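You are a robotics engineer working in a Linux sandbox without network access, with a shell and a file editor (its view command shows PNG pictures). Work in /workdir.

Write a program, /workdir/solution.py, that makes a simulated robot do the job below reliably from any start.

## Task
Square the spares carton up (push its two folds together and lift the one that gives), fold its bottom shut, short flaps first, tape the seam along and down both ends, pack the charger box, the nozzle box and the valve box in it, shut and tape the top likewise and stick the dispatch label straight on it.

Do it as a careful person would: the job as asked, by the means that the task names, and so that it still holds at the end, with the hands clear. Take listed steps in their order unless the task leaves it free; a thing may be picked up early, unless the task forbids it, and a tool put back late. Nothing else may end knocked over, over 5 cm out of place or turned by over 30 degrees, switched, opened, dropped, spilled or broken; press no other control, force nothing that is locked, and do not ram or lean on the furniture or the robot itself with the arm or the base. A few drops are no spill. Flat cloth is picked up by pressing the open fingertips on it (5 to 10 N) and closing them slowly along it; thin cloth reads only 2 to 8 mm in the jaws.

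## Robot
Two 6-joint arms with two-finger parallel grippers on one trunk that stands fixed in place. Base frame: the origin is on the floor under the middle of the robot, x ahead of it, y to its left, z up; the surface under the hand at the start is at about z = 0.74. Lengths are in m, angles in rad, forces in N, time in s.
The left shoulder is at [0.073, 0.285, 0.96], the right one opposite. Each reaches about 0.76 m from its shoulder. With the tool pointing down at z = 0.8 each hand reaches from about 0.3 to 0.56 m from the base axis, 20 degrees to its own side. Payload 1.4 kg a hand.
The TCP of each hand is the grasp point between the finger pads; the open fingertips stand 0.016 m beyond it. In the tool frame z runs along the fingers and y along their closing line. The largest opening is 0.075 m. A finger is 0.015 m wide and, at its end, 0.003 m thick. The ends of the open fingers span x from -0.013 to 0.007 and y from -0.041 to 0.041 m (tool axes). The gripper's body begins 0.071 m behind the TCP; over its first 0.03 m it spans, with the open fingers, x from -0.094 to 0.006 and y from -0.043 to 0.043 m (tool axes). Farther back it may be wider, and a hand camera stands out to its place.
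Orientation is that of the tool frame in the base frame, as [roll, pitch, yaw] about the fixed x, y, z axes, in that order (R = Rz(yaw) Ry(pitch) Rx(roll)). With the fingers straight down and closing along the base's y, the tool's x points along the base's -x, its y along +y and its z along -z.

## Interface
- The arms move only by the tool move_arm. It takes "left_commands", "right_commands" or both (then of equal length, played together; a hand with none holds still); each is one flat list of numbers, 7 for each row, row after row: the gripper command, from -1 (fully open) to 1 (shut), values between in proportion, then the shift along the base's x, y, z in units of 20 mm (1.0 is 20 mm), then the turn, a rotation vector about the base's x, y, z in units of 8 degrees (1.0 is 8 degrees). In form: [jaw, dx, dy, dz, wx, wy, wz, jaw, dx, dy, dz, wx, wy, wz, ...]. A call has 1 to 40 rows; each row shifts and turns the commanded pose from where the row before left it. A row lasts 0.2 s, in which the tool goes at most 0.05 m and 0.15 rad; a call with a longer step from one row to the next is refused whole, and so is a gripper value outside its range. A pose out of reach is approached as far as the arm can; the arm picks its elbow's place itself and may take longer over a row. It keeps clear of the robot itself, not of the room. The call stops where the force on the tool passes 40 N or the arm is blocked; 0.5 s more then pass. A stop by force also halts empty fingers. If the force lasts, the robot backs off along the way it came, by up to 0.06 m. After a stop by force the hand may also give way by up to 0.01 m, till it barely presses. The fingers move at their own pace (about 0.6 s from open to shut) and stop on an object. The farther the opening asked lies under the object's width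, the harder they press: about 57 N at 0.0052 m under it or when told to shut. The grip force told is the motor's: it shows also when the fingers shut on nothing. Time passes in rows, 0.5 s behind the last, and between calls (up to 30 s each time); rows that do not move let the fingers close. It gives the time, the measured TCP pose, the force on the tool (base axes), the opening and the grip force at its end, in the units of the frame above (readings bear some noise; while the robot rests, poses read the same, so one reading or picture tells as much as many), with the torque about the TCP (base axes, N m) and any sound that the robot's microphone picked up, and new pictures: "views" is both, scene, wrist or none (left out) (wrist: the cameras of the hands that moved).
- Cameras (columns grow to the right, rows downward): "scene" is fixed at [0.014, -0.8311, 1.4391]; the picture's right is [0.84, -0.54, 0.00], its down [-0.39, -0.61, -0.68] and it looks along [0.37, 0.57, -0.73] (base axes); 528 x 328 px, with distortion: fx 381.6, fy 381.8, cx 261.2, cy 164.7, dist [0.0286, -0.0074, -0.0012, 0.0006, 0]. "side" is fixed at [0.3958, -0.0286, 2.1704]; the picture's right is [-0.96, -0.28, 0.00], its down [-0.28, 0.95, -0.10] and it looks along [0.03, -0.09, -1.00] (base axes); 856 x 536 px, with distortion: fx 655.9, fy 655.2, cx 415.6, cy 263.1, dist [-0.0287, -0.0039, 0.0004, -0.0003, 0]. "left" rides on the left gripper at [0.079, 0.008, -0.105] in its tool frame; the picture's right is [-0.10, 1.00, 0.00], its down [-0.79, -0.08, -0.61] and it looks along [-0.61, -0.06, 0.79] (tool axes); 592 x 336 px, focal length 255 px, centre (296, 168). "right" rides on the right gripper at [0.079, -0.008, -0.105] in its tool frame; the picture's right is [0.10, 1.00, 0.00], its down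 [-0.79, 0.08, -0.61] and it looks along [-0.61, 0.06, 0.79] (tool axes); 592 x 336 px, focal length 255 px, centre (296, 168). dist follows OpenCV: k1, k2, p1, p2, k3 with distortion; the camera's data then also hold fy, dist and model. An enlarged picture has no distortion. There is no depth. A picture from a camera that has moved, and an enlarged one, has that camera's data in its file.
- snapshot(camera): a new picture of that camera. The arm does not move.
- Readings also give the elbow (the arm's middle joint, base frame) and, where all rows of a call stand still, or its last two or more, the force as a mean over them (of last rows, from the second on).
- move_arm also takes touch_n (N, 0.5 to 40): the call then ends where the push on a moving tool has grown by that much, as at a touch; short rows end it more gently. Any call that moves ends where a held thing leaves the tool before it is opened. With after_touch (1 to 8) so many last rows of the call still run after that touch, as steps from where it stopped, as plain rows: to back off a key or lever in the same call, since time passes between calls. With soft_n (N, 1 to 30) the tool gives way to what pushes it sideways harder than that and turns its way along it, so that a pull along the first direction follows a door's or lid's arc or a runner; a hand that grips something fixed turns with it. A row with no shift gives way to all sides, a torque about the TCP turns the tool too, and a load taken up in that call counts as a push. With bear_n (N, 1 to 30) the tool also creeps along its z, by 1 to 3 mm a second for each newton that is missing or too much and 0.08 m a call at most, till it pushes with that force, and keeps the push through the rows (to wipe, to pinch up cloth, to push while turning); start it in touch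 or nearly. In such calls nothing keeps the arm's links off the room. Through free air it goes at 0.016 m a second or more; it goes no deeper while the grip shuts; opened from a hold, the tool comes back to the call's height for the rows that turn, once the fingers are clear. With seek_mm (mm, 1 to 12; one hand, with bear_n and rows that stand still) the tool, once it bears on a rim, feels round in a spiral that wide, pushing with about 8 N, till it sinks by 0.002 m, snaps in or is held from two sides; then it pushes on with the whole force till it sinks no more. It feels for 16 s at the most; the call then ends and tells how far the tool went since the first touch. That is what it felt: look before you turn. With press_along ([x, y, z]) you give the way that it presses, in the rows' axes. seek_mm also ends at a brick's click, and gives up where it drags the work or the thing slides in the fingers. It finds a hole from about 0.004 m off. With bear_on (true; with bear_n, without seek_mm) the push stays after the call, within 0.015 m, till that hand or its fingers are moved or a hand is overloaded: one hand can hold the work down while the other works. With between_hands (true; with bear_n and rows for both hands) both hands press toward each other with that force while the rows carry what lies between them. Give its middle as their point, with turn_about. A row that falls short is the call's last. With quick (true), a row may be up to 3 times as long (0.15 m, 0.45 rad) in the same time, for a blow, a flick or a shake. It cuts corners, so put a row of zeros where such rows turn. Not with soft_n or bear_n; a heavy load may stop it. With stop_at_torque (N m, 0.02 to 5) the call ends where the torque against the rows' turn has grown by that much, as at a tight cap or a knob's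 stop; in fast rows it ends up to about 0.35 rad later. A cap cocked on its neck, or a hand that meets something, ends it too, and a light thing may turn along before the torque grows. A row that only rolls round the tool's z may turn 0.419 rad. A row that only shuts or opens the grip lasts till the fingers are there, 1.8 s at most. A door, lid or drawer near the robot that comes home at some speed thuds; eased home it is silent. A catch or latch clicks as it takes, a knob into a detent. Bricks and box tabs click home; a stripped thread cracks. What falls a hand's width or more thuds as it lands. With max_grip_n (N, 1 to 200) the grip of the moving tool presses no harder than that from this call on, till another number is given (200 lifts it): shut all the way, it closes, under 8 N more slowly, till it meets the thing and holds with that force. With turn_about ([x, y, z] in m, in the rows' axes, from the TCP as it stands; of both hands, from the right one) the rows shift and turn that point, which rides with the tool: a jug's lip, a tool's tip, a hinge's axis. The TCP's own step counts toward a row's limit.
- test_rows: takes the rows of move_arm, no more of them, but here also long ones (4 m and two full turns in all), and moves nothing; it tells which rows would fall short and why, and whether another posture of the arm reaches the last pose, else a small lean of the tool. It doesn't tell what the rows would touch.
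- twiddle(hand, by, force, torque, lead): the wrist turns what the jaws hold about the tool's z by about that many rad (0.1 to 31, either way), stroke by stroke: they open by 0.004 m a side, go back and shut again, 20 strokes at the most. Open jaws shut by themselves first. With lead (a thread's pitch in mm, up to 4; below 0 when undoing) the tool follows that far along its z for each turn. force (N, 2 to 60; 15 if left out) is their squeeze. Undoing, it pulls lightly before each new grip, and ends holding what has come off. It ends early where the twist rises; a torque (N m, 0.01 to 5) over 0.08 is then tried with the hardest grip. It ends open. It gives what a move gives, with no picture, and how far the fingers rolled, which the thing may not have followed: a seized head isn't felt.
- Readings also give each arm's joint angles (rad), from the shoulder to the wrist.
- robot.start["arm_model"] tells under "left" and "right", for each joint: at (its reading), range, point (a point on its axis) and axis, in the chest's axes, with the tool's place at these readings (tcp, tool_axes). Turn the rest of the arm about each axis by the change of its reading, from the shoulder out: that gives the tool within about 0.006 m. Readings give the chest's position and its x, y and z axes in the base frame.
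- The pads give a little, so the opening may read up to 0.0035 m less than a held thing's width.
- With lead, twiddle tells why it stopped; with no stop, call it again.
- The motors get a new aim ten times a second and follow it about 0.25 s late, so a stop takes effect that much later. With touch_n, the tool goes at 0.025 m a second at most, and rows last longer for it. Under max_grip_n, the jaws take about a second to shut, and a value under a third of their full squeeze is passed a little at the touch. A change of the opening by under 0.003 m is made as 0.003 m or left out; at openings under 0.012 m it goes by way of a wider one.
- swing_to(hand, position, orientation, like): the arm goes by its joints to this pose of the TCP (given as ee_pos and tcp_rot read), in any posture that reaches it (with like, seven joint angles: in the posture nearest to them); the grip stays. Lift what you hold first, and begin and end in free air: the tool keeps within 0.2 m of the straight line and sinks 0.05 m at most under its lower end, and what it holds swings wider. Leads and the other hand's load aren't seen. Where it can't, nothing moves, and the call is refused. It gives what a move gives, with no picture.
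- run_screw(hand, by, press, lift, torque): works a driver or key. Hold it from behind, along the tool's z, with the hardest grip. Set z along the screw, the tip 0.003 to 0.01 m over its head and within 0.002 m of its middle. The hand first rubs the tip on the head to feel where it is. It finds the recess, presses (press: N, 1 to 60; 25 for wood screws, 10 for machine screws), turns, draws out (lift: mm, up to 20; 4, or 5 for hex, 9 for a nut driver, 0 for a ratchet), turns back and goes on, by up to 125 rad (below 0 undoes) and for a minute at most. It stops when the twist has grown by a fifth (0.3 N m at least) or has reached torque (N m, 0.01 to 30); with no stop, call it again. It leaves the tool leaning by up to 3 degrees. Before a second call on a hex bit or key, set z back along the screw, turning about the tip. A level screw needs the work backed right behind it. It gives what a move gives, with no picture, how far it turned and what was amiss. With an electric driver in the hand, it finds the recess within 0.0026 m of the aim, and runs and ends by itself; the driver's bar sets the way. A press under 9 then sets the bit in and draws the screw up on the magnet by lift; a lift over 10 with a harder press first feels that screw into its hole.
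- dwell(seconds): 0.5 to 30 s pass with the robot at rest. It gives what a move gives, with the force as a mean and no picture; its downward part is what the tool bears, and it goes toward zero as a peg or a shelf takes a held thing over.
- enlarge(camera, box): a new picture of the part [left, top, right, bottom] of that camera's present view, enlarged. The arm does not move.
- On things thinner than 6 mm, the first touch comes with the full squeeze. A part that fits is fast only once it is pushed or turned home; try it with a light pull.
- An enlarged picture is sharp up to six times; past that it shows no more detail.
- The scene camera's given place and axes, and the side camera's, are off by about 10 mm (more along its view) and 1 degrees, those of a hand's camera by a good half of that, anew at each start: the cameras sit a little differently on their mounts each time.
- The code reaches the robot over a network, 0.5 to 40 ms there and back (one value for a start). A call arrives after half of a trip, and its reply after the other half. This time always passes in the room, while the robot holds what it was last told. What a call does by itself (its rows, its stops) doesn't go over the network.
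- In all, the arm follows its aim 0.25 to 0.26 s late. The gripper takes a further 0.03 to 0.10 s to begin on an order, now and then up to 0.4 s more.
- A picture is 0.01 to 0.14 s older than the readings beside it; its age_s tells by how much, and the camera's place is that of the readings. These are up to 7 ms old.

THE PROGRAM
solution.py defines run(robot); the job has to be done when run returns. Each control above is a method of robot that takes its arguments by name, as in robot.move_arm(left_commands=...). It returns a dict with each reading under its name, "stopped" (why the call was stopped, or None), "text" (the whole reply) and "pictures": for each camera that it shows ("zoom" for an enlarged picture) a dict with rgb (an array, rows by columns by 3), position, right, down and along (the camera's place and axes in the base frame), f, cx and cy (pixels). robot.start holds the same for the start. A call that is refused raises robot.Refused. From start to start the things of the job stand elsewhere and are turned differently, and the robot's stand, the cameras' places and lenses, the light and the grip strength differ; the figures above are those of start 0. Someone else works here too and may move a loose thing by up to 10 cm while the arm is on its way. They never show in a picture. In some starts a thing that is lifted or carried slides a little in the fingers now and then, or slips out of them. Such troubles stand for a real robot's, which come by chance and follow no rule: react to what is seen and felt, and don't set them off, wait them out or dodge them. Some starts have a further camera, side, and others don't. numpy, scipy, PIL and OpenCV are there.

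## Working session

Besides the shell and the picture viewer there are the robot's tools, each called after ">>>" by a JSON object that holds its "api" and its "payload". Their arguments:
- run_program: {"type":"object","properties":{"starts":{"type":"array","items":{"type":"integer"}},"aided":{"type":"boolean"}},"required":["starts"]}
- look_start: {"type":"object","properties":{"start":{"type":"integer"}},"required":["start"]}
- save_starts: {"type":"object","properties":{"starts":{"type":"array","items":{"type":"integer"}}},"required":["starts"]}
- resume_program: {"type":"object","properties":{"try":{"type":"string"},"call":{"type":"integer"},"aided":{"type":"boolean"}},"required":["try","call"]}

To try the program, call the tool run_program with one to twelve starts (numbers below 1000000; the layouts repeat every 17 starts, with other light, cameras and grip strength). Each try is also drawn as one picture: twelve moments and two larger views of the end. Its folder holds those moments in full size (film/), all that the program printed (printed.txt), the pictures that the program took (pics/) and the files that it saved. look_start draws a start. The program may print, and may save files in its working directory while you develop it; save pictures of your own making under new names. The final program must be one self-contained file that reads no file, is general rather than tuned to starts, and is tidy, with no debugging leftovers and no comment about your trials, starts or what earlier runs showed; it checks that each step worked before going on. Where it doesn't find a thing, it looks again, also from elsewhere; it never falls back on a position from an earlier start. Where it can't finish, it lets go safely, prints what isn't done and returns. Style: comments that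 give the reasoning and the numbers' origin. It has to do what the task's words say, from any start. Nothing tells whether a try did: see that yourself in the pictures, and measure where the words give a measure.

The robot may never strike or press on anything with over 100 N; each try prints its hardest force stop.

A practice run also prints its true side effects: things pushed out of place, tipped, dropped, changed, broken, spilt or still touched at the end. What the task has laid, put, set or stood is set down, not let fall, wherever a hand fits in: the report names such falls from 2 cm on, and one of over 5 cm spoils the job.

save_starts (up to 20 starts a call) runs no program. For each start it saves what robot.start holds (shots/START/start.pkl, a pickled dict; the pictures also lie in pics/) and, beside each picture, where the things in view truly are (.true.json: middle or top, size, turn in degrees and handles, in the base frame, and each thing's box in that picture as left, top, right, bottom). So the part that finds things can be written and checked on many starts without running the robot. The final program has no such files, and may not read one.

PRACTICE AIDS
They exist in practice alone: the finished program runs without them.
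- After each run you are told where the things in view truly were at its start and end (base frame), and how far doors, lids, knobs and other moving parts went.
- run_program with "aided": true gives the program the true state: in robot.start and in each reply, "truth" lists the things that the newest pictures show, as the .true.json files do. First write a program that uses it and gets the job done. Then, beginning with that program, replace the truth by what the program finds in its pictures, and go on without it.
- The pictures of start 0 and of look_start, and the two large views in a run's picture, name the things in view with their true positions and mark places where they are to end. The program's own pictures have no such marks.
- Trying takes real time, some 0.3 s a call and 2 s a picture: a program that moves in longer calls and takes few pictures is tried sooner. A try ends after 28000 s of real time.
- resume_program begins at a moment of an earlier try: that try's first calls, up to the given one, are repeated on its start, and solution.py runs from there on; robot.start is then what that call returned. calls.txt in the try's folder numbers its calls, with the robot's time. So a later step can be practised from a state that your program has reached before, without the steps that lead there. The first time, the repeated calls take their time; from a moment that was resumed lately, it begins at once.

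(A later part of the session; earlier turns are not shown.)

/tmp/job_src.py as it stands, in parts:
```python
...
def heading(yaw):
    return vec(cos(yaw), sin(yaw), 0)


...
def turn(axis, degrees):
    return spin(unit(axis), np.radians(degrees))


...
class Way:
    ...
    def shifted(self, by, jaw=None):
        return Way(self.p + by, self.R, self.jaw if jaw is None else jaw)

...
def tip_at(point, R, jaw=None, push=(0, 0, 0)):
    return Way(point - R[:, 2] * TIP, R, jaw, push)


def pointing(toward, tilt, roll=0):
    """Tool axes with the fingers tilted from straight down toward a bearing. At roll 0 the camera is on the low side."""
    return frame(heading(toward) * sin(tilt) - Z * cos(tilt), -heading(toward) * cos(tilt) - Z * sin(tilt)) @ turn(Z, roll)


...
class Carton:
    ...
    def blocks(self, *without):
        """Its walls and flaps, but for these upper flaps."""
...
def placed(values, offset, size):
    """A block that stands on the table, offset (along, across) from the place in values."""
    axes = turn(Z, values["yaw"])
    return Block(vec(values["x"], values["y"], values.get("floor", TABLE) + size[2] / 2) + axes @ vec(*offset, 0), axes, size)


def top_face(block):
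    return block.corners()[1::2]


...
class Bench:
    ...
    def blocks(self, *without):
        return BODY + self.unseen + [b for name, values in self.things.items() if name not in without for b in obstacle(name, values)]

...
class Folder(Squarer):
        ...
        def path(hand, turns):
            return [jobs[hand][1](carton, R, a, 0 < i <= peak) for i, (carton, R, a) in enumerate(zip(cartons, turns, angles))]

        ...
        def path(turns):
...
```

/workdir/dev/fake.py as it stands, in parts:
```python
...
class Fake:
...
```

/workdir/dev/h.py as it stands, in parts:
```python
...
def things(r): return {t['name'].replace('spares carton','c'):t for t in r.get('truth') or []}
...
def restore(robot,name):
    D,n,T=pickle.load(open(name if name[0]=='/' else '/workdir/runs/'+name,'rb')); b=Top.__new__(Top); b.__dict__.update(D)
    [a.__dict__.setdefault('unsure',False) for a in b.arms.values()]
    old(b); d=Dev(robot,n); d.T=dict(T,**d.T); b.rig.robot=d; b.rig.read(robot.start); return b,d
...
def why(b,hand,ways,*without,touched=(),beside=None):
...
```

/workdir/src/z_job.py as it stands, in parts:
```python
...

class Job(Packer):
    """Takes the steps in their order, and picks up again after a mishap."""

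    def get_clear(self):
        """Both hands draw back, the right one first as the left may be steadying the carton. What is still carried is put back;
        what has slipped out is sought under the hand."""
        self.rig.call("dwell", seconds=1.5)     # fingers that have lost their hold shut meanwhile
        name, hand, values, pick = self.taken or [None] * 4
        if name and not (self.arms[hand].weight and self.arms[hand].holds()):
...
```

View /workdir/pics/a.png

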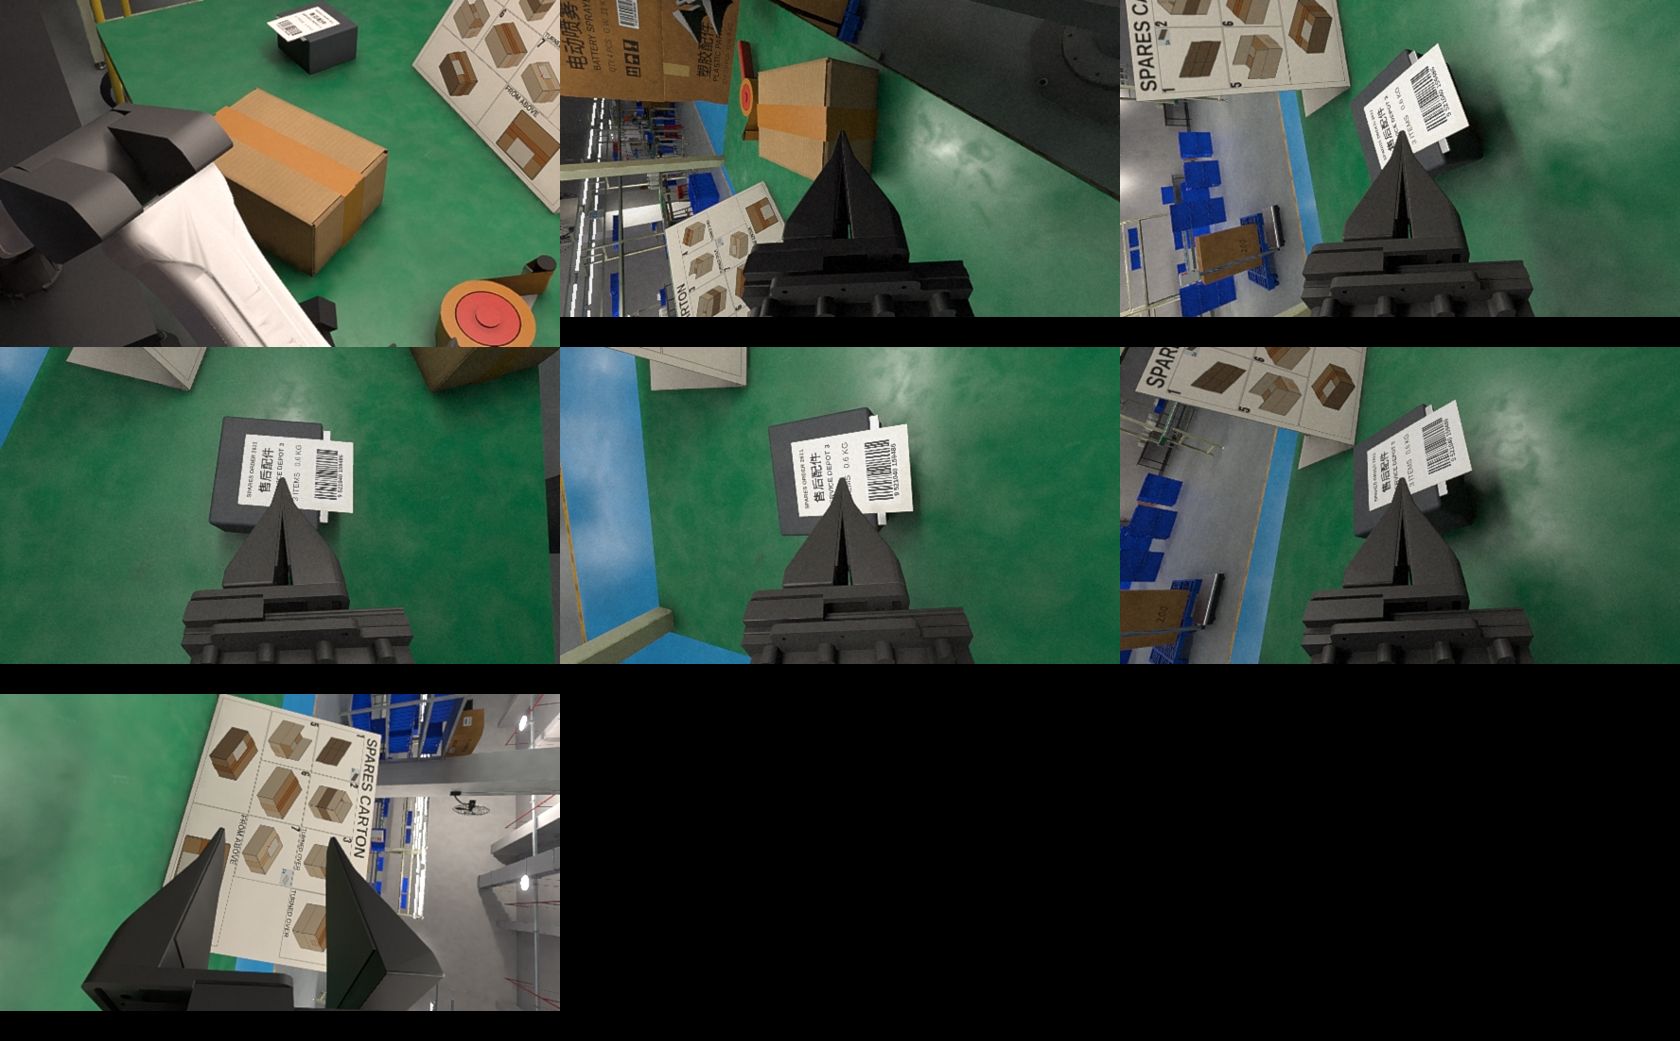

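```bash
cd /workdir
cat > src/j_label.py <<'E'


# ---------------------------------------------------------------------------------------------
# The label
# ---------------------------------------------------------------------------------------------

NIP = 0.014         # the fingertips come this far over the label's end; 20 mm of it stand out from the feeder


def label_model(values):
    return [(top_face(placed(values, (0, 0), (*LABEL, values["height"]))), "white")]


def nipping(point, yaw, pitch, skew, roll, jaw=None):
    """One finger above the label and one below, their tips at this point; the label leaves them along yaw, pitched down."""
    return tip_at(point, turn(Z, yaw) @ turn(Y, pitch) @ pointing(skew, 90, roll), jaw)


class Labeller(Packer):
    """Takes the label off its feeder and sticks it on."""

    def see_label(self, views):
        for view in views:
            view.screens = self.blocks("feeder")
        return fit(views, label_model, dict(self.things["feeder"], height=FEEDER[2]), dict(NEAR_SPREAD, height=0.004))

    @staticmethod
    def peeling(label, pitch, skew, roll):
        along = heading(label["yaw"])
        way = nipping(vec(label["x"], label["y"], TABLE + label["height"]) - along * (LABEL[0] / 2 - NIP), label["yaw"], pitch, skew, roll, 0.026)
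        return [way.shifted(-0.05 * along), way.shifted(-0.025 * along), way, way.shifted(Z * 0.03, 0), way.shifted(Z * 0.1, 0)]
E
sed -i 's/class Job(Packer)/class Job(Labeller)/' src/z_job.py; cat dev/fake.py dev/layouts.py | head -60; cat > /tmp/p.py <<'E'
import sys; sys.path.insert(0,'dev')
from fake import *
b,d=restore(Fake(13),'076_start13/state_875.pkl')
L=dict(b.things['feeder'],height=.075)
for roll in(90,-90):
  for pitch in(0,10,20):
    for skew in(0,-20,-40): print(roll,pitch,skew,why(b,'left',b.peeling(L,pitch,skew,roll)[::2],'feeder',touched=[]))
c=b.carton
for roll in(90,-90):
  for side in(-1,1):
    for skew in(0,-20,-40): print('place',roll,side,skew,why(b,'left',[nipping(c.top+side*.04*c.w-.043*c.u+Z*.01,c.yaw,p,skew,roll,.01) for p in(10,20,30)],'carton',touched=c.blocks()))
E
python /tmp/p.py
```

```text
"""fake robot: follows commands exactly, for dry runs"""
from h import *
class Fake:
    class Refused(Exception): pass
    def __init__(s,n=10):
        s.start=pickle.load(open(f'/workdir/shots/{n}/start.pkl','rb')); s.r=dict(s.start); s.t=0
        tr={}
        for f in glob.glob(f'/workdir/shots/{n}/pics/*.true.json'):
            d=json.load(open(f)); d=d.get('things',d) if isinstance(d,dict) else d
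            for t in d: tr[t['name']]=t
        s.start['truth']=list(tr.values())
    def move_arm(s,**k):
        for h in HANDS:
            if h+'_commands' in k:
                p=np.array(s.r[h+'_ee_pos']); R=Rotation.from_euler('xyz',s.r[h+'_tcp_rot']).as_matrix(); rows=np.reshape(k[h+'_commands'],(-1,7)); assert len(rows)<=40
                for r in rows: p=p+r[1:4]*.02; R=matrix(r[4:]*np.radians(8))@R
                s.r[h+'_ee_pos']=p; s.r[h+'_tcp_rot']=Rotation.from_matrix(R).as_euler('xyz'); s.r[h+'_gripper_width']=(1-r[0])/2*OPEN
        s.t+=len(rows)*.2+.5
        return dict(s.r,stopped=None,text='')
    def snapshot(s,camera): return dict(s.r,text='')
    def enlarge(s,camera,box): return dict(s.r,text='',pictures={'zoom':s.start['pictures'][camera]})
import json,glob,numpy as np,cv2
ims=[]
for s in range(17):
    T={}
    for f in glob.glob(f'/workdir/shots/{s}/pics/*.true.json'):
        t=json.load(open(f))
        for x in (t if isinstance(t,list) else t['things']): T[x['name']]=x
    im=np.full((300,400,3),255,np.uint8)
    def P(p): return (int(200-(p[1]+0.18)*330),int(290-p[0]*330))
    def rect(c,yaw,a,b,col,off=(0,0)):
        u=np.array([np.cos(np.radians(yaw)),np.sin(np.radians(yaw))]); v=np.array([-u[1],u[0]]); c=np.array(c[:2])+u*off[0]+v*off[1]
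        cv2.polylines(im,[np.array([P(c+u*i*a/2+v*j*b/2) for i,j in((1,1),(1,-1),(-1,-1),(-1,1))])],True,col,1)
    if 'spares carton' not in T: T['spares carton']=dict(centre=[0,0,0],yaw=0); print(s,'no carton')
    c=T['spares carton']; rect(c['centre'],c['yaw'],.41,.276,(0,90,160),(0.085,0)); rect(c['centre'],c['yaw'],.24,.1,(0,90,160))
    for n,a,b,col in(('charger box',.105,.055,(255,0,0)),('nozzle box',.085,.045,(0,128,255)),('valve box',.05,.07,(90,90,90))):
        if n in T: rect(T[n]['centre'],T[n]['yaw'],a,b,col)
    for n in T:
        if 'feeder' in n or 'dispenser' in n: rect(T[n]['centre'],T[n]['yaw'],.12,.118,(0,0,0))
    if 'dispatch label' in T: l=T['dispatch label']; rect(l['centre'],l['yaw'],.076,.114,(200,0,200)); rect(l['centre'],l['yaw'],.12,.118,(0,0,0),(0,0.026))
    if 'red tape gun' in T: l=T['red tape gun']; rect(l['centre'],l['yaw'],.31,.13,(0,0,255))
    for y in(.3,-.3): cv2.circle(im,P((.06,y)),8,(0,0,0),-1)
    cv2.putText(im,str(s),(4,14),0,.5,(0,0,0))
    ims.append(im)
ims.append(np.zeros_like(ims[0]))
cv2.imwrite('/workdir/pics/layouts.png',np.vstack([np.hstack(ims[i:i+3]) for i in range(0,18,3)]))
print(list(T))
90 0 0 J4 -0.20 table 13 | J4 -0.08 table 14 | J4 0.15 self 55
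90 0 -20 J4 -0.41 table 13 | J4 -0.25 table 13 | J4 0.00 self 47
90 0 -40 J4 -0.51 table 13 | J4 -0.33 table 14 | J4 -0.06 self 44
90 10 0 J4 0.18 table 32 | J4 0.27 table 32 | J5 0.54 self 72
90 10 -20 J4 -0.11 table 32 | J4 0.02 table 32 | J4 0.35 self 64
90 10 -40 J4 -0.27 table 29 | J4 -0.09 table 29 | J4 0.24 self 59
90 20 0 J5 0.51 table 51 | J5 0.59 table 51 | J5 0.59 self 84
90 20 -20 J4 0.23 body 49 | J4 0.34 table 51 | J6 0.70 self 78
90 20 -40 J4 0.02 table 46 | J4 0.18 table 46 | J4 0.56 self 73
-90 0 0 J4 -0.45 table 13 | J4 -0.29 table 13 | J4 -0.02 self 46
-90 0 -20 J4 -0.50 table 13 | J4 -0.31 table 13 | J4 -0.04 self 44
-90 0 -40 J4 -0.40 table 13 | J4 -0.21 table 14 | J4 0.04 self 49
-90 10 0 J4 -0.10 table 32 | J4 0.04 table 32 | J6 0.37 self 65
-90 10 -20 J4 -0.23 table 27 | J4 -0.05 table 27 | J4 0.28 self 61
-90 10 -40 J4 -0.18 table 20 | J4 0.01 table 20 | J4 0.30 self 62
-90 20 0 J6 0.22 body 50 | J6 0.27 table 51 | J6 0.27 self 80
-90 20 -20 J4 0.09 table 41 | J4 0.25 table 41 | J6 0.35 self 75
-90 20 -40 J4 0.08 table 27 | J4 0.25 table 27 | J6 0.39 self 73
place 90 -1 0 J4 0.26 body -23 | J6 0.50 touch 2 | J6 0.50 touch 11
place 90 -1 -20 J4 0.27 touch -7 | J6 0.44 touch 2 | J6 0.42 touch 10
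place 90 -1 -40 J5 0.31 touch -13 | J5 0.33 touch -3 | J6 0.27 touch 4
place 90 1 0 J4 0.28 touch -13 | J6 0.43 touch -1 | J6 0.41 touch 7
place 90 1 -20 J4 0.36 touch -8 | J6 0.35 touch 0 | J6 0.30 touch 9
place 90 1 -40 J5 0.15 touch -8 | J6 0.17 touch 0 | J6 0.07 touch 6
place -90 -1 0 J4 0.28 touch -13 | J6 0.55 touch 0 | J6 0.58 touch 8
place -90 -1 -20 J4 0.43 touch -21 | J6 0.62 touch -18 | J6 0.67 touch -8
place -90 -1 -40 J5 0.22 touch -21 | J5 0.24 touch -20 | J5 0.29 touch -21
place -90 1 0 J4 0.37 touch -8 | J6 0.62 touch 0 | J6 0.67 touch 9
place -90 1 -20 J5 0.47 touch -8 | J5 0.50 touch -1 | J5 0.55 touch 5
place -90 1 -40 J5 0.08 touch -8 | J5 0.13 touch -4 | J5 0.19 touch 0
```

```bash
cd /workdir; wc -l src/*.py; cat src/a_base.py src/b_arm.py
```

```text
   116 src/a_base.py
   433 src/b_arm.py
   261 src/c_vision.py
   163 src/d_things.py
   337 src/e_look.py
   276 src/f_square.py
   204 src/g_flaps.py
   248 src/h_tape.py
   202 src/i_pack.py
    31 src/j_label.py
    47 src/z_job.py
  2318 total
import re
from contextlib import suppress
from itertools import product

import cv2
import numpy as np
from scipy.ndimage import map_coordinates
from scipy.spatial import ConvexHull
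from scipy.spatial.transform import Rotation

X, Y, Z = np.eye(3)
TABLE = 0.74                    # height of the work surface; the arms are calibrated against it
HANDS = ("left", "right")


class Trouble(Exception):
    """A step did not work out."""


# ---------------------------------------------------------------------------------------------
# Small geometry. Lengths are in m; angles are in degrees, except joint angles and rotation vectors.
# ---------------------------------------------------------------------------------------------

def vec(*values):
    return np.array(values, float)


def norm(v):
    return np.linalg.norm(v, axis=-1)


def unit(v):
    return np.asarray(v, float) / norm(v)[..., None]


def sin(degrees):
    return np.sin(np.radians(degrees))


def cos(degrees):
    return np.cos(np.radians(degrees))


def wrap(degrees, period=360):
    return (degrees + period / 2) % period - period / 2


def bearing(v):
    return np.degrees(np.arctan2(v[1], v[0]))


def heading(yaw):
    return vec(cos(yaw), sin(yaw), 0)


def spin(axis, radians):
    """Rotation matrices about a unit axis, for one angle or an array of them."""
    x, y, z = axis
    k = np.array([[0, -z, y], [z, 0, -x], [-y, x, 0]])
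    a = np.asarray(radians, float)[..., None, None]
    return np.eye(3) + np.sin(a) * k + (1 - np.cos(a)) * (k @ k)


def turn(axis, degrees):
    return spin(unit(axis), np.radians(degrees))


def rotvec(R):
    return Rotation.from_matrix(R).as_rotvec()


def matrix(v):
    return Rotation.from_rotvec(v).as_matrix()


def frame(z, x):
    """Axes (as columns) with this z, and x as near as can be to the one given."""
    z = unit(z)
    x = unit(x - z * (x @ z))
    return np.column_stack([x, np.cross(z, x), z])


def beads(a, b, ra, rb, n):
    """A row of n spheres [x, y, z, radius] from a to b."""
    return np.linspace([*a, ra], [*b, rb], n)


SIGNS = np.array([[i, j, k] for i in (-1, 1) for j in (-1, 1) for k in (-1, 1)])


class Block:
    """An oriented box: an obstacle for the planner, and a part of a model for the cameras."""

    def __init__(self, centre, axes, size):
        self.centre, self.axes, self.half = np.asarray(centre, float), axes, np.asarray(size, float) / 2

    def corners(self):
        return self.centre + (SIGNS * self.half) @ self.axes.T

    def gap(self, spheres):
        d = np.abs((spheres[..., :3] - self.centre) @ self.axes) - self.half
        return norm(np.maximum(d, 0)) + np.minimum(d.max(-1), 0) - spheres[..., 3]

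    def hides(self, eye, points):
        """Which points lie behind the block, seen from the eye."""
        start, rays = (eye - self.centre) @ self.axes, (points - eye) @ self.axes + 1e-9
        a, b = (-self.half - start) / rays, (self.half - start) / rays
        return np.maximum(np.minimum(a, b).max(-1), 0) < np.minimum(np.maximum(a, b).min(-1), 0.98)

    def spheres(self, radius):
        """Spheres that fill the block, for when a hand carries it."""
        reach = np.maximum(self.half - 0.7 * radius, 0)
        grid = np.meshgrid(*[np.linspace(-r, r, int(np.ceil(1.4 * r / radius)) + 1) for r in reach])
        points = self.centre + np.stack(grid, -1).reshape(-1, 3) @ self.axes.T
        return np.c_[points, np.full(len(points), radius)]


# ---------------------------------------------------------------------------------------------
# The arms
# ---------------------------------------------------------------------------------------------

# Joint ranges and link lengths as robot.start["arm_model"] gives them (its third joint is a dummy).
RANGE = np.array([[-2.583, 3.019], [-1.535, 2.059], [0.035, 3.054], [-1.535, 1.535], [0.035, 3.106], [-2.059, 2.059]])
MOUNT, SHOULDER, UPPER, FORE, WRIST, HAND = vec(0.06, 0.3, 0.96), 0.02, 0.264, vec(0.245, 0, 0.06), 0.074, vec(0.1663, 0, -0.044)
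TOOL_AXES = np.column_stack([-Z, Y, X])
TIP = 0.016                     # the fingertips stand this far beyond the TCP
OPEN = 0.075
MARGIN = 0.03                   # free moves keep this far from everything; the tool strays by half as much
# Each joint acts as a spring with dry friction: it stops short of its aim by LAG (rad) and gives
# way by torque / STIFFNESS. Both follow from commanded against measured angles.
LAG = vec(0.006, 0.013, 0.013, 0.017, 0.017, 0.016)
STIFFNESS = vec(80, 80, 80, 10, 10, 10)
STRAIN = 0.085                  # a tool that stays 0.1 m behind its command counts as blocked
# Spread of what the readings do not show: the arm's mounting (shift, tilt), the zeros of its
# joints, and its camera's mounting (shift, tilt). These 18 numbers are found anew at each start.
ERROR_SPREAD = np.repeat([0.007, 0.02, 0.03, 0.03, 0.005, 0.01], 3)


def hand_spheres(opening):
    """The hand in tool axes: two wedge-shaped fingers, the body, and the camera on its stalk."""
    rows = []
    for s in (1, -1):
        y = s * opening / 2
        rows += [beads((-0.003, y + s * 0.002, 0.010), (-0.004, y + s * 0.011, -0.06), 0.008, 0.013, 6),
                 beads((-0.02, y + s * 0.005, -0.005), (-0.078, y + s * 0.011, -0.065), 0.007, 0.013, 5),
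                 beads((-0.025, y + s * 0.008, -0.035), (-0.04, y + s * 0.011, -0.06), 0.012, 0.016, 2)]
    rows += [beads((x, -0.04, -0.088), (x, 0.04, -0.088), 0.021, 0.021, 3) for x in (-0.075, -0.044, -0.012)]
    rows += [beads((-0.044, 0, -0.12), (-0.044, 0, -0.166), 0.038, 0.04, 3),
             beads((0.01, 0, -0.112), (0.06, 0, -0.112), 0.01, 0.01, 4), [[0.087, 0, -0.112, 0.026]]]
    return np.vstack(rows)


class Way:
    """A waypoint: the TCP's true pose, the jaws' opening (None keeps it) and the force to push with."""

    def __init__(self, p, R, jaw=None, push=(0, 0, 0)):
        self.p, self.R, self.jaw, self.push = np.asarray(p, float), R, jaw, np.asarray(push, float)

    def shifted(self, by, jaw=None):
        return Way(self.p + by, self.R, self.jaw if jaw is None else jaw)

    def back(self, distance, jaw=None):
        return self.shifted(-self.R[:, 2] * distance, jaw)


def tip_at(point, R, jaw=None, push=(0, 0, 0)):
    return Way(point - R[:, 2] * TIP, R, jaw, push)


def pointing(toward, tilt, roll=0):
    """Tool axes with the fingers tilted from straight down toward a bearing. At roll 0 the camera is on the low side."""
    return frame(heading(toward) * sin(tilt) - Z * cos(tilt), -heading(toward) * cos(tilt) - Z * sin(tilt)) @ turn(Z, roll)


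def new_grasp(at, tool):
    """A grasp: the TCP's place and the tool's axes in the held thing's axes, and how far that has since slid and turned."""
    return dict(at=at, tool=tool, slid=np.zeros(3), turned=np.zeros(3))


def held(grasp):
    """The held thing's origin and axes, in tool axes."""
    axes = matrix(grasp["turned"]) @ grasp["tool"].T
    return grasp["slid"] - axes @ grasp["at"], axes


def holding(grasp, origin, axes, jaw=0, push=(0, 0, 0)):
    """The hand's waypoint for this pose of the held thing."""
    held_origin, held_axes = held(grasp)
    R = axes @ held_axes.T
    return Way(origin - R @ held_origin, R, jaw, push)


class Arm:
    """Kinematics of one arm, and what is known of its state."""

    def __init__(self, name):
        self.name = name
        self.side = 1 if name == "right" else -1
        self.mount = MOUNT * vec(1, -self.side, 1)
        self.error = np.zeros(18)
        self.q = self.aim = self.command = None     # measured joints, wanted joints, last commanded pose
        self.width = self.jaw = OPEN                # measured and wanted opening
        self.drift = np.zeros(6)                    # which way each joint last went, -1 to 1
        self.bias = np.zeros(6)                     # what is left of the joints' lag, near one pose
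        self.push, self.unsure = np.zeros(3), False     # unsure: the command is only an estimate
        self.let_go()

    def let_go(self):
        """Forget the held thing: its spheres, its weight (N) and middle, and the point that pushes (tool axes)."""
        self.cargo, self.weight, self.weight_at, self.point = np.zeros((0, 4)), 0.0, np.zeros(3), Z * TIP

    def holds(self):
        return self.width > self.jaw + 0.0012

    def chain(self, q):
        """TCP, tool axes, and the joints' places and axes as the readings have them; q may be a stack.
        After the joints' places come the forearm's bend and the fifth joint's motor, which stands out from the wrist."""
        s = self.side
        q = np.moveaxis(np.asarray(q, float), -1, 0)
        R1 = spin(Z, s * q[0])
        R2, R3, R4 = (R1 @ spin(Y, a) for a in np.cumsum([q[1], q[2] - np.pi / 2, q[3]], axis=0))
        R5 = R4 @ spin(Z, -s * (q[4] - np.pi / 2))
        R6 = R5 @ spin(X, s * q[5])
        shoulder = self.mount + R1[..., 0] * SHOULDER
        elbow = shoulder + R2[..., 2] * UPPER
        wrist = elbow + R3 @ FORE
        knuckle = wrist + R4[..., 0] * WRIST
        places = np.stack([self.mount + 0 * elbow, shoulder, elbow, wrist, knuckle, knuckle, elbow + R3 @ vec(0.05, 0, 0.05), knuckle + R4[..., 2] * 0.06], -2)
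< truncated lines 277-325 >
...(0.055, 0.05, 5), [0.042] * 9, 0.05, hand[:, 3]]
        centres = np.concatenate([mix @ places, p[..., None, :] + hand[:, :3] @ np.swapaxes(R, -1, -2)], -2)
        return np.concatenate([centres, np.broadcast_to(radii[:, None], centres.shape[:-1] + (1,))], -1)

    def bulk(self, ways):
        """Spheres for each waypoint: of the arm as it stands, and of the posture that is commanded to make it push.
        The robot keeps the commanded postures of its arms apart."""
        q = np.array([self.joints(way)[0] for way in ways])
        pushing = q + [self.levers(posture, self.point) @ way.push / STIFFNESS for posture, way in zip(q, ways)]
        return np.concatenate([self.spheres(q, ways[0].jaw), self.spheres(pushing, ways[0].jaw, False)], -2)

    def levers(self, q, point):
        """Joint torques per newton (6 x 3) for a force at this point of the tool."""
        p, R, places, axes = self.chain(q)
        return np.cross(axes, p + R @ point - places[:6])

    def give(self, q):
        """How far the pushing point gives way for each newton (3 x 3)."""
        levers = self.levers(q, self.point)
        return levers.T @ (levers / STIFFNESS[:, None])

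    def bearable(self, push):
        """The push, cut down to what the soft joints can keep up."""
        return push / max(norm(self.give(self.aim) @ push) / STRAIN, 1)

    def sag(self, q):
        return LAG * self.drift + self.bias + self.levers(q, self.weight_at) @ Z * self.weight / STIFFNESS

    def command_for(self, q, push):
        """The pose to ask for so that the soft joints come to rest at q and push with that force."""
        self.drift = np.clip(self.drift + (q - self.aim) / 0.003, -1, 1)
        self.aim, self.push = q, push
        q = q + self.sag(q) + self.levers(q, self.point) @ push / STIFFNESS
        return self.chain(np.clip(q, RANGE[:, 0] + 0.005, RANGE[:, 1] - 0.005))[:2]

    def felt(self):
        """The force that the tool exerts, from how far the joints stay behind their command."""
        torque = (self.solve(*self.command)[0] - self.q - self.sag(self.q)) * STIFFNESS
        doubt = LAG * STIFFNESS
        return np.linalg.lstsq(self.levers(self.q, self.point) / doubt[:, None], torque / doubt, rcond=None)[0]

    def tip(self, q=None):
        """Where the tool's pushing point is."""
        p, R, _ = self.true(q)
        return p + R @ self.point

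    def miss(self):
        return self.tip() - self.tip(self.aim)


def sphere_gap(a, b):
    """Least gap between each set of spheres in the stack a and the spheres b."""
    square = (a[..., :3] ** 2).sum(-1)[..., None] + (b[..., :3] ** 2).sum(-1)[..., None, :] \
        - 2 * a[..., :3] @ np.swapaxes(b[..., :3], -1, -2)
    return (np.sqrt(np.maximum(square, 0)) - a[..., 3:] - b[..., None, :, 3]).min((-1, -2))


class Rig:
    """Moves both arms along true poses, and finds ways round obstacles."""

    def __init__(self, robot):
        self.robot = robot
        self.arms = {name: Arm(name) for name in HANDS}
        self.heard = ""
        self.random = np.random.default_rng(0)
        self.read(robot.start)
        self.restart()

    def read(self, reply):
        for name, arm in self.arms.items():
            if name + "_ee_pos" in reply:
                R = Rotation.from_euler("xyz", reply[name + "_tcp_rot"]).as_matrix()
                arm.q = arm.solve(np.array(reply[name + "_ee_pos"]), R)[0]
                arm.width = reply[name + "_gripper_width"]

    def restart(self):
        """At the start and after a stop, both hands' commands begin from the measured poses."""
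        for arm in self.arms.values():
            arm.aim, arm.command = arm.q, arm.chain(arm.q)[:2]
            arm.drift, arm.bias, arm.push, arm.unsure = np.zeros(6), np.zeros(6), np.zeros(3), False

    def call(self, control, **arguments):
        try:
            reply = getattr(self.robot, control)(**arguments)
        except self.robot.Refused as refusal:
            raise Trouble(f"{control} was refused: {refusal}")
        self.read(reply)
        self.heard += reply["text"]
        return reply

    def play(self, tracks, **options):
        """Send tracks of (joints, opening, push), one sample for each 0.2 s, as rows of move_arm."""
        count = len(next(iter(tracks.values())))
        rows, pushes = {name: [] for name in tracks}, []
        for i in range(count):
            steps = {}
            for name, track in tracks.items():
                arm = self.arms[name]
                q, arm.jaw, push = track[i]
                before, arm.command = arm.command, arm.command_for(q, push)
                steps[name] = arm.command[0] - before[0], rotvec(arm.command[1] @ before[1].T)
            # A row may go 0.05 m and 0.15 rad; its units are 20 mm and 8 degrees.
            parts = int(max(max(norm(d) / 0.049, norm(r) / 0.148) for d, r in steps.values())) + 1
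            for name, (d, r) in steps.items():
                rows[name] += [[1 - 2 * self.arms[name].jaw / OPEN, *(d / parts / 0.02), *(r / parts / np.radians(8))]] * parts
            pushes += [{name: self.arms[name].push for name in tracks}] * parts
            if i == count - 1 or len(pushes) > 35:
                reply = self.call("move_arm", **{n + "_commands": np.ravel(r).tolist() for n, r in rows.items()}, **options)
                if reply["stopped"]:
                    self.restart()
                    raise Trouble("a move was stopped: " + reply["stopped"])
                short = re.search(r"out of reach[^(]*\(row (\d+)", reply["text"])
                if short:
                    self.fell_short(pushes[int(short[1]) - 1])
                rows, pushes = {name: [] for name in tracks}, []

    def fell_short(self, pushes):
        """A row that falls short is its call's last, and leaves the command about where the arm got to."""
        short = max(norm(self.arms[name].miss()) for name in pushes)
        for name, push in pushes.items():
            arm = self.arms[name]
            arm.aim, arm.unsure = arm.q, True
            arm.command = arm.command_for(arm.q, push)
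        if short > 0.02:
            raise Trouble("an arm fell short")

    def settle(self, name):
        """Rows only shift the command; where that is not known for sure, a swing to the present pose sets it anew."""
        arm = self.arms[name]
        if arm.unsure:
            q = arm.q
            p, R = arm.chain(q + arm.sag(q))[:2]
            with suppress(Trouble):
                self.call("swing_to", hand=name, position=p.tolist(), orientation=Rotation.from_matrix(R).as_euler("xyz").tolist(), like=np.insert(q, 2, 0).tolist())
                arm.aim, arm.command, arm.push, arm.unsure = q, (p, R), np.zeros(3), False

    def move(self, speed=0.1, swivel=35, rate=20, wait=0, **ways):
        """Straight moves through waypoints (left=..., right=...), the hands keeping step with each other."""
        ways = {name: way if isinstance(way, list) else [way] for name, way in ways.items()}
        last = {name: arm.here(arm.jaw, arm.push) for name, arm in self.arms.items()}
        tracks = {name: [] for name in ways}
        for i in range(max(map(len, ways.values()))):
            legs = {name: (last[name], way[min(i, len(way) - 1)]) for name, way in ways.items()}
            seconds = max(max(norm(b.p - a.p) / speed, np.degrees(norm(rotvec(b.R @ a.R.T))) / swivel, norm(b.push - a.push) / rate)
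                          for a, b in legs.values())
            count = int(seconds / 0.2 - 1e-6) + 1
            for name, (a, b) in legs.items():
                arm, jaw = self.arms[name], a.jaw if b.jaw is None else b.jaw
                for f in np.arange(1, count + 1) / count:
                    q, spare = arm.joints(Way(a.p + f * (b.p - a.p), matrix(f * rotvec(b.R @ a.R.T)) @ a.R))
                    if arm.ease(q, spare) < -0.15:
                        raise Trouble(f"the {name} arm cannot reach {np.round(b.p, 2)}")
                    tracks[name].append((q, jaw, a.push + f * (b.push - a.push)))
                last[name] = Way(b.p, b.R, jaw, b.push)
        # The spheres are about 10 mm fatter than the arms.
        gap = sphere_gap(*[arm.spheres(np.array([arm.aim] + [q for q, _, _ in tracks.get(name, [])])) for name, arm in self.arms.items()])
        if gap.min() < min(gap[0] - 0.003, -0.012):
            raise Trouble("the arms would meet")
        self.play({name: track + track[-1:] * round(wait / 0.2) for name, track in tracks.items()})

    def grip(self, name, opening, force=200):
        """Work the jaws of a hand that stands still; gives the opening reached."""
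        arm = self.arms[name]
        self.play({name: [(arm.aim, opening, arm.push)] * 4}, max_grip_n=force)
        return arm.width

    def trim(self, *names):
        """Take out what friction has left of the error, before fine work near this pose."""
        for name in names:
            arm = self.arms[name]
            short = arm.aim - arm.q
            # A joint that has to go back must first cross its friction band.
            back = (np.abs(short) > 0.004) & (short * arm.drift < 0)
            arm.drift[back] = np.sign(short[back])
            arm.bias += short * np.where(back, 0.5, 1)
        self.play({name: [(self.arms[name].aim, self.arms[name].jaw, self.arms[name].push)] for name in names})

    def clearance(self, name, q, blocks, opening=None, touched=None):
        """Least gap, for a stack of postures, to the table, the blocks, the arm's own links and the other arm.
        For work on the blocks in touched, the fingers' last 3 cm may touch those and the table, the rest may
        brush them, and the other arm is left out."""
        arm = self.arms[name]
        body = spheres = arm.spheres(q, opening)
        gaps = [block.gap(spheres[..., 3:, :]).min(-1) for block in blocks] + [sphere_gap(spheres[..., 15:, :], spheres[..., :9, :])]
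        if touched is None:
            gaps.append(sphere_gap(spheres, self.arms[HANDS[name == "left"]].spheres()))
        else:
            body = np.delete(spheres, 15 + np.flatnonzero(hand_spheres(0)[:, 2] > TIP - 0.04), axis=-2)
            gaps += [block.gap(body).min(-1) + 0.006 for block in touched]
        return np.min(gaps + [(body[..., 2] - body[..., 3]).min(-1) - TABLE], axis=0)

    def way_out(self, name, q, blocks, opening):
        """A posture with more room that can be reached from q by a short straight shift which comes no nearer to anything."""
        arm = self.arms[name]
        gap, (p, R, _) = self.clearance(name, q, blocks, opening), arm.true(q)
        if gap > MARGIN:
            return q
        shifts = [0.06 * unit(d) for d in [-R[:, 2], *(np.array(list(np.ndindex(3, 3, 3))) - 1)] if d.any()]
        ends, spare = map(np.array, zip(*[arm.joints(Way(p + shift, R)) for shift in shifts]))
        lines = np.linspace(q, ends, 9)[1:]
        gaps = self.clearance(name, lines, blocks, opening)
        merit = np.minimum(gaps, MARGIN + 0.004) + 2 * np.minimum(np.minimum.accumulate(gaps) - gap, 0) - 0.0005 * np.arange(8)[:, None]
        merit = np.where(arm.ease(lines) >= min(arm.ease(q), 0.05), merit, -1) - (spare < 0)
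        return lines[np.unravel_index(merit.argmax(), merit.shape)] if merit.max() > gap else q

    def route(self, name, ends, blocks, opening):
        """Joint postures from one end to the other that keep the margin; nearer only where the ends are."""
        arm = self.arms[name]
        end_gap = self.clearance(name, ends, blocks, opening)

        def free(a, b):
            q = np.linspace(a, b, int(np.abs(b - a).max() / 0.04) + 2)
            wanted = (end_gap - 0.004 + 0.06 * np.abs(q[:, None] - ends).max(-1)).min(-1)
            return (self.clearance(name, q, blocks, opening) >= np.minimum(wanted, MARGIN)).all()

        if free(*ends):
            return list(ends)
        # Two trees of postures grow from the ends till they meet; then corners are cut.
        trees = [[(q, None)] for q in ends]
        for i in range(1500):
            tree, facing = trees[i % 2], trees[1 - i % 2]
            target = np.clip(ends[i % 2] + self.random.normal(0, self.random.choice([0.2, 0.5, 1.0]), 6), *RANGE.T)
            near = min(tree, key=lambda node: norm(node[0] - target))
            q = near[0] + (target - near[0]) * min(1, 0.6 / norm(target - near[0]))
            if arm.ease(q) < 0.1 or not free(near[0], q):
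                continue
            tree.append((q, near))
            met = min(facing, key=lambda node: norm(node[0] - q))
            if free(q, met[0]):
                break
        else:
            raise Trouble(f"no free way for the {name} arm")
        path = []
        for node in (tree[-1], met)[::1 - 2 * (i % 2)]:
            path.reverse()
            while node:
                path.append(node[0])
                node = node[1]
        for _ in range(60):
            if len(path) > 2:
                i, j = np.sort(self.random.choice(len(path) - 1, 2, replace=False))
                a, b = (path[k] + (path[k + 1] - path[k]) * self.random.random() for k in (i, j))
                if free(a, b):
                    path[i + 1:j + 1] = [a, b]
        return path

    def travel(self, name, goal, blocks, jaw=None, pace=1.0):
        """Go through free air to a waypoint or a posture."""
        arm = self.arms[name]
        self.settle(name)
        if isinstance(goal, Way):
            jaw = goal.jaw if jaw is None else jaw
            goal, spare = arm.joints(goal)
            if arm.ease(goal, spare) < -0.15:
                raise Trouble(f"the {name} arm cannot reach its goal")
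        jaw = arm.jaw if jaw is None else jaw
        opening = max(jaw, arm.width)
        ends = np.array([self.way_out(name, q, blocks, opening) for q in (arm.aim, goal)])
        track = []
        # 0.2 m/s and 0.65 rad/s stay within what a row allows; near things it goes at under half of that.
        # The arm trails its command, so it waits at each corner, and takes 0.6 s to come to rest at the end.
        for path, share, rest, width in (([arm.aim, ends[0]], 0.45, 1, arm.jaw), (self.route(name, ends, blocks, opening), pace, 2, jaw), ([ends[1], goal], 0.45, 3, jaw)):
            dense = np.vstack([np.linspace(a, b, 20) for a, b in zip(path, path[1:])])
            p, R = arm.chain(dense)[:2]
            seconds = np.r_[0, np.cumsum(np.maximum(norm(np.diff(p, axis=0)) / 0.2, norm(rotvec(R[1:] @ np.swapaxes(R[:-1], 1, 2))) / 0.65))] / share
            times = np.linspace(0, seconds[-1], int(seconds[-1] / 0.2) + 2)[1:]
            if seconds[-1] > 1e-6:
                track += [(q, width) for q in [*np.column_stack([np.interp(times, seconds, c) for c in dense.T]), *[path[-1]] * rest]]
        arm.bias = np.zeros(6)
        self.play({name: [(q, width, np.zeros(3)) for q, width in track + [(goal, jaw)]]})
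        if norm(arm.miss()) > 0.025:
            arm.unsure = True
            raise Trouble(f"the {name} hand did not arrive")
```

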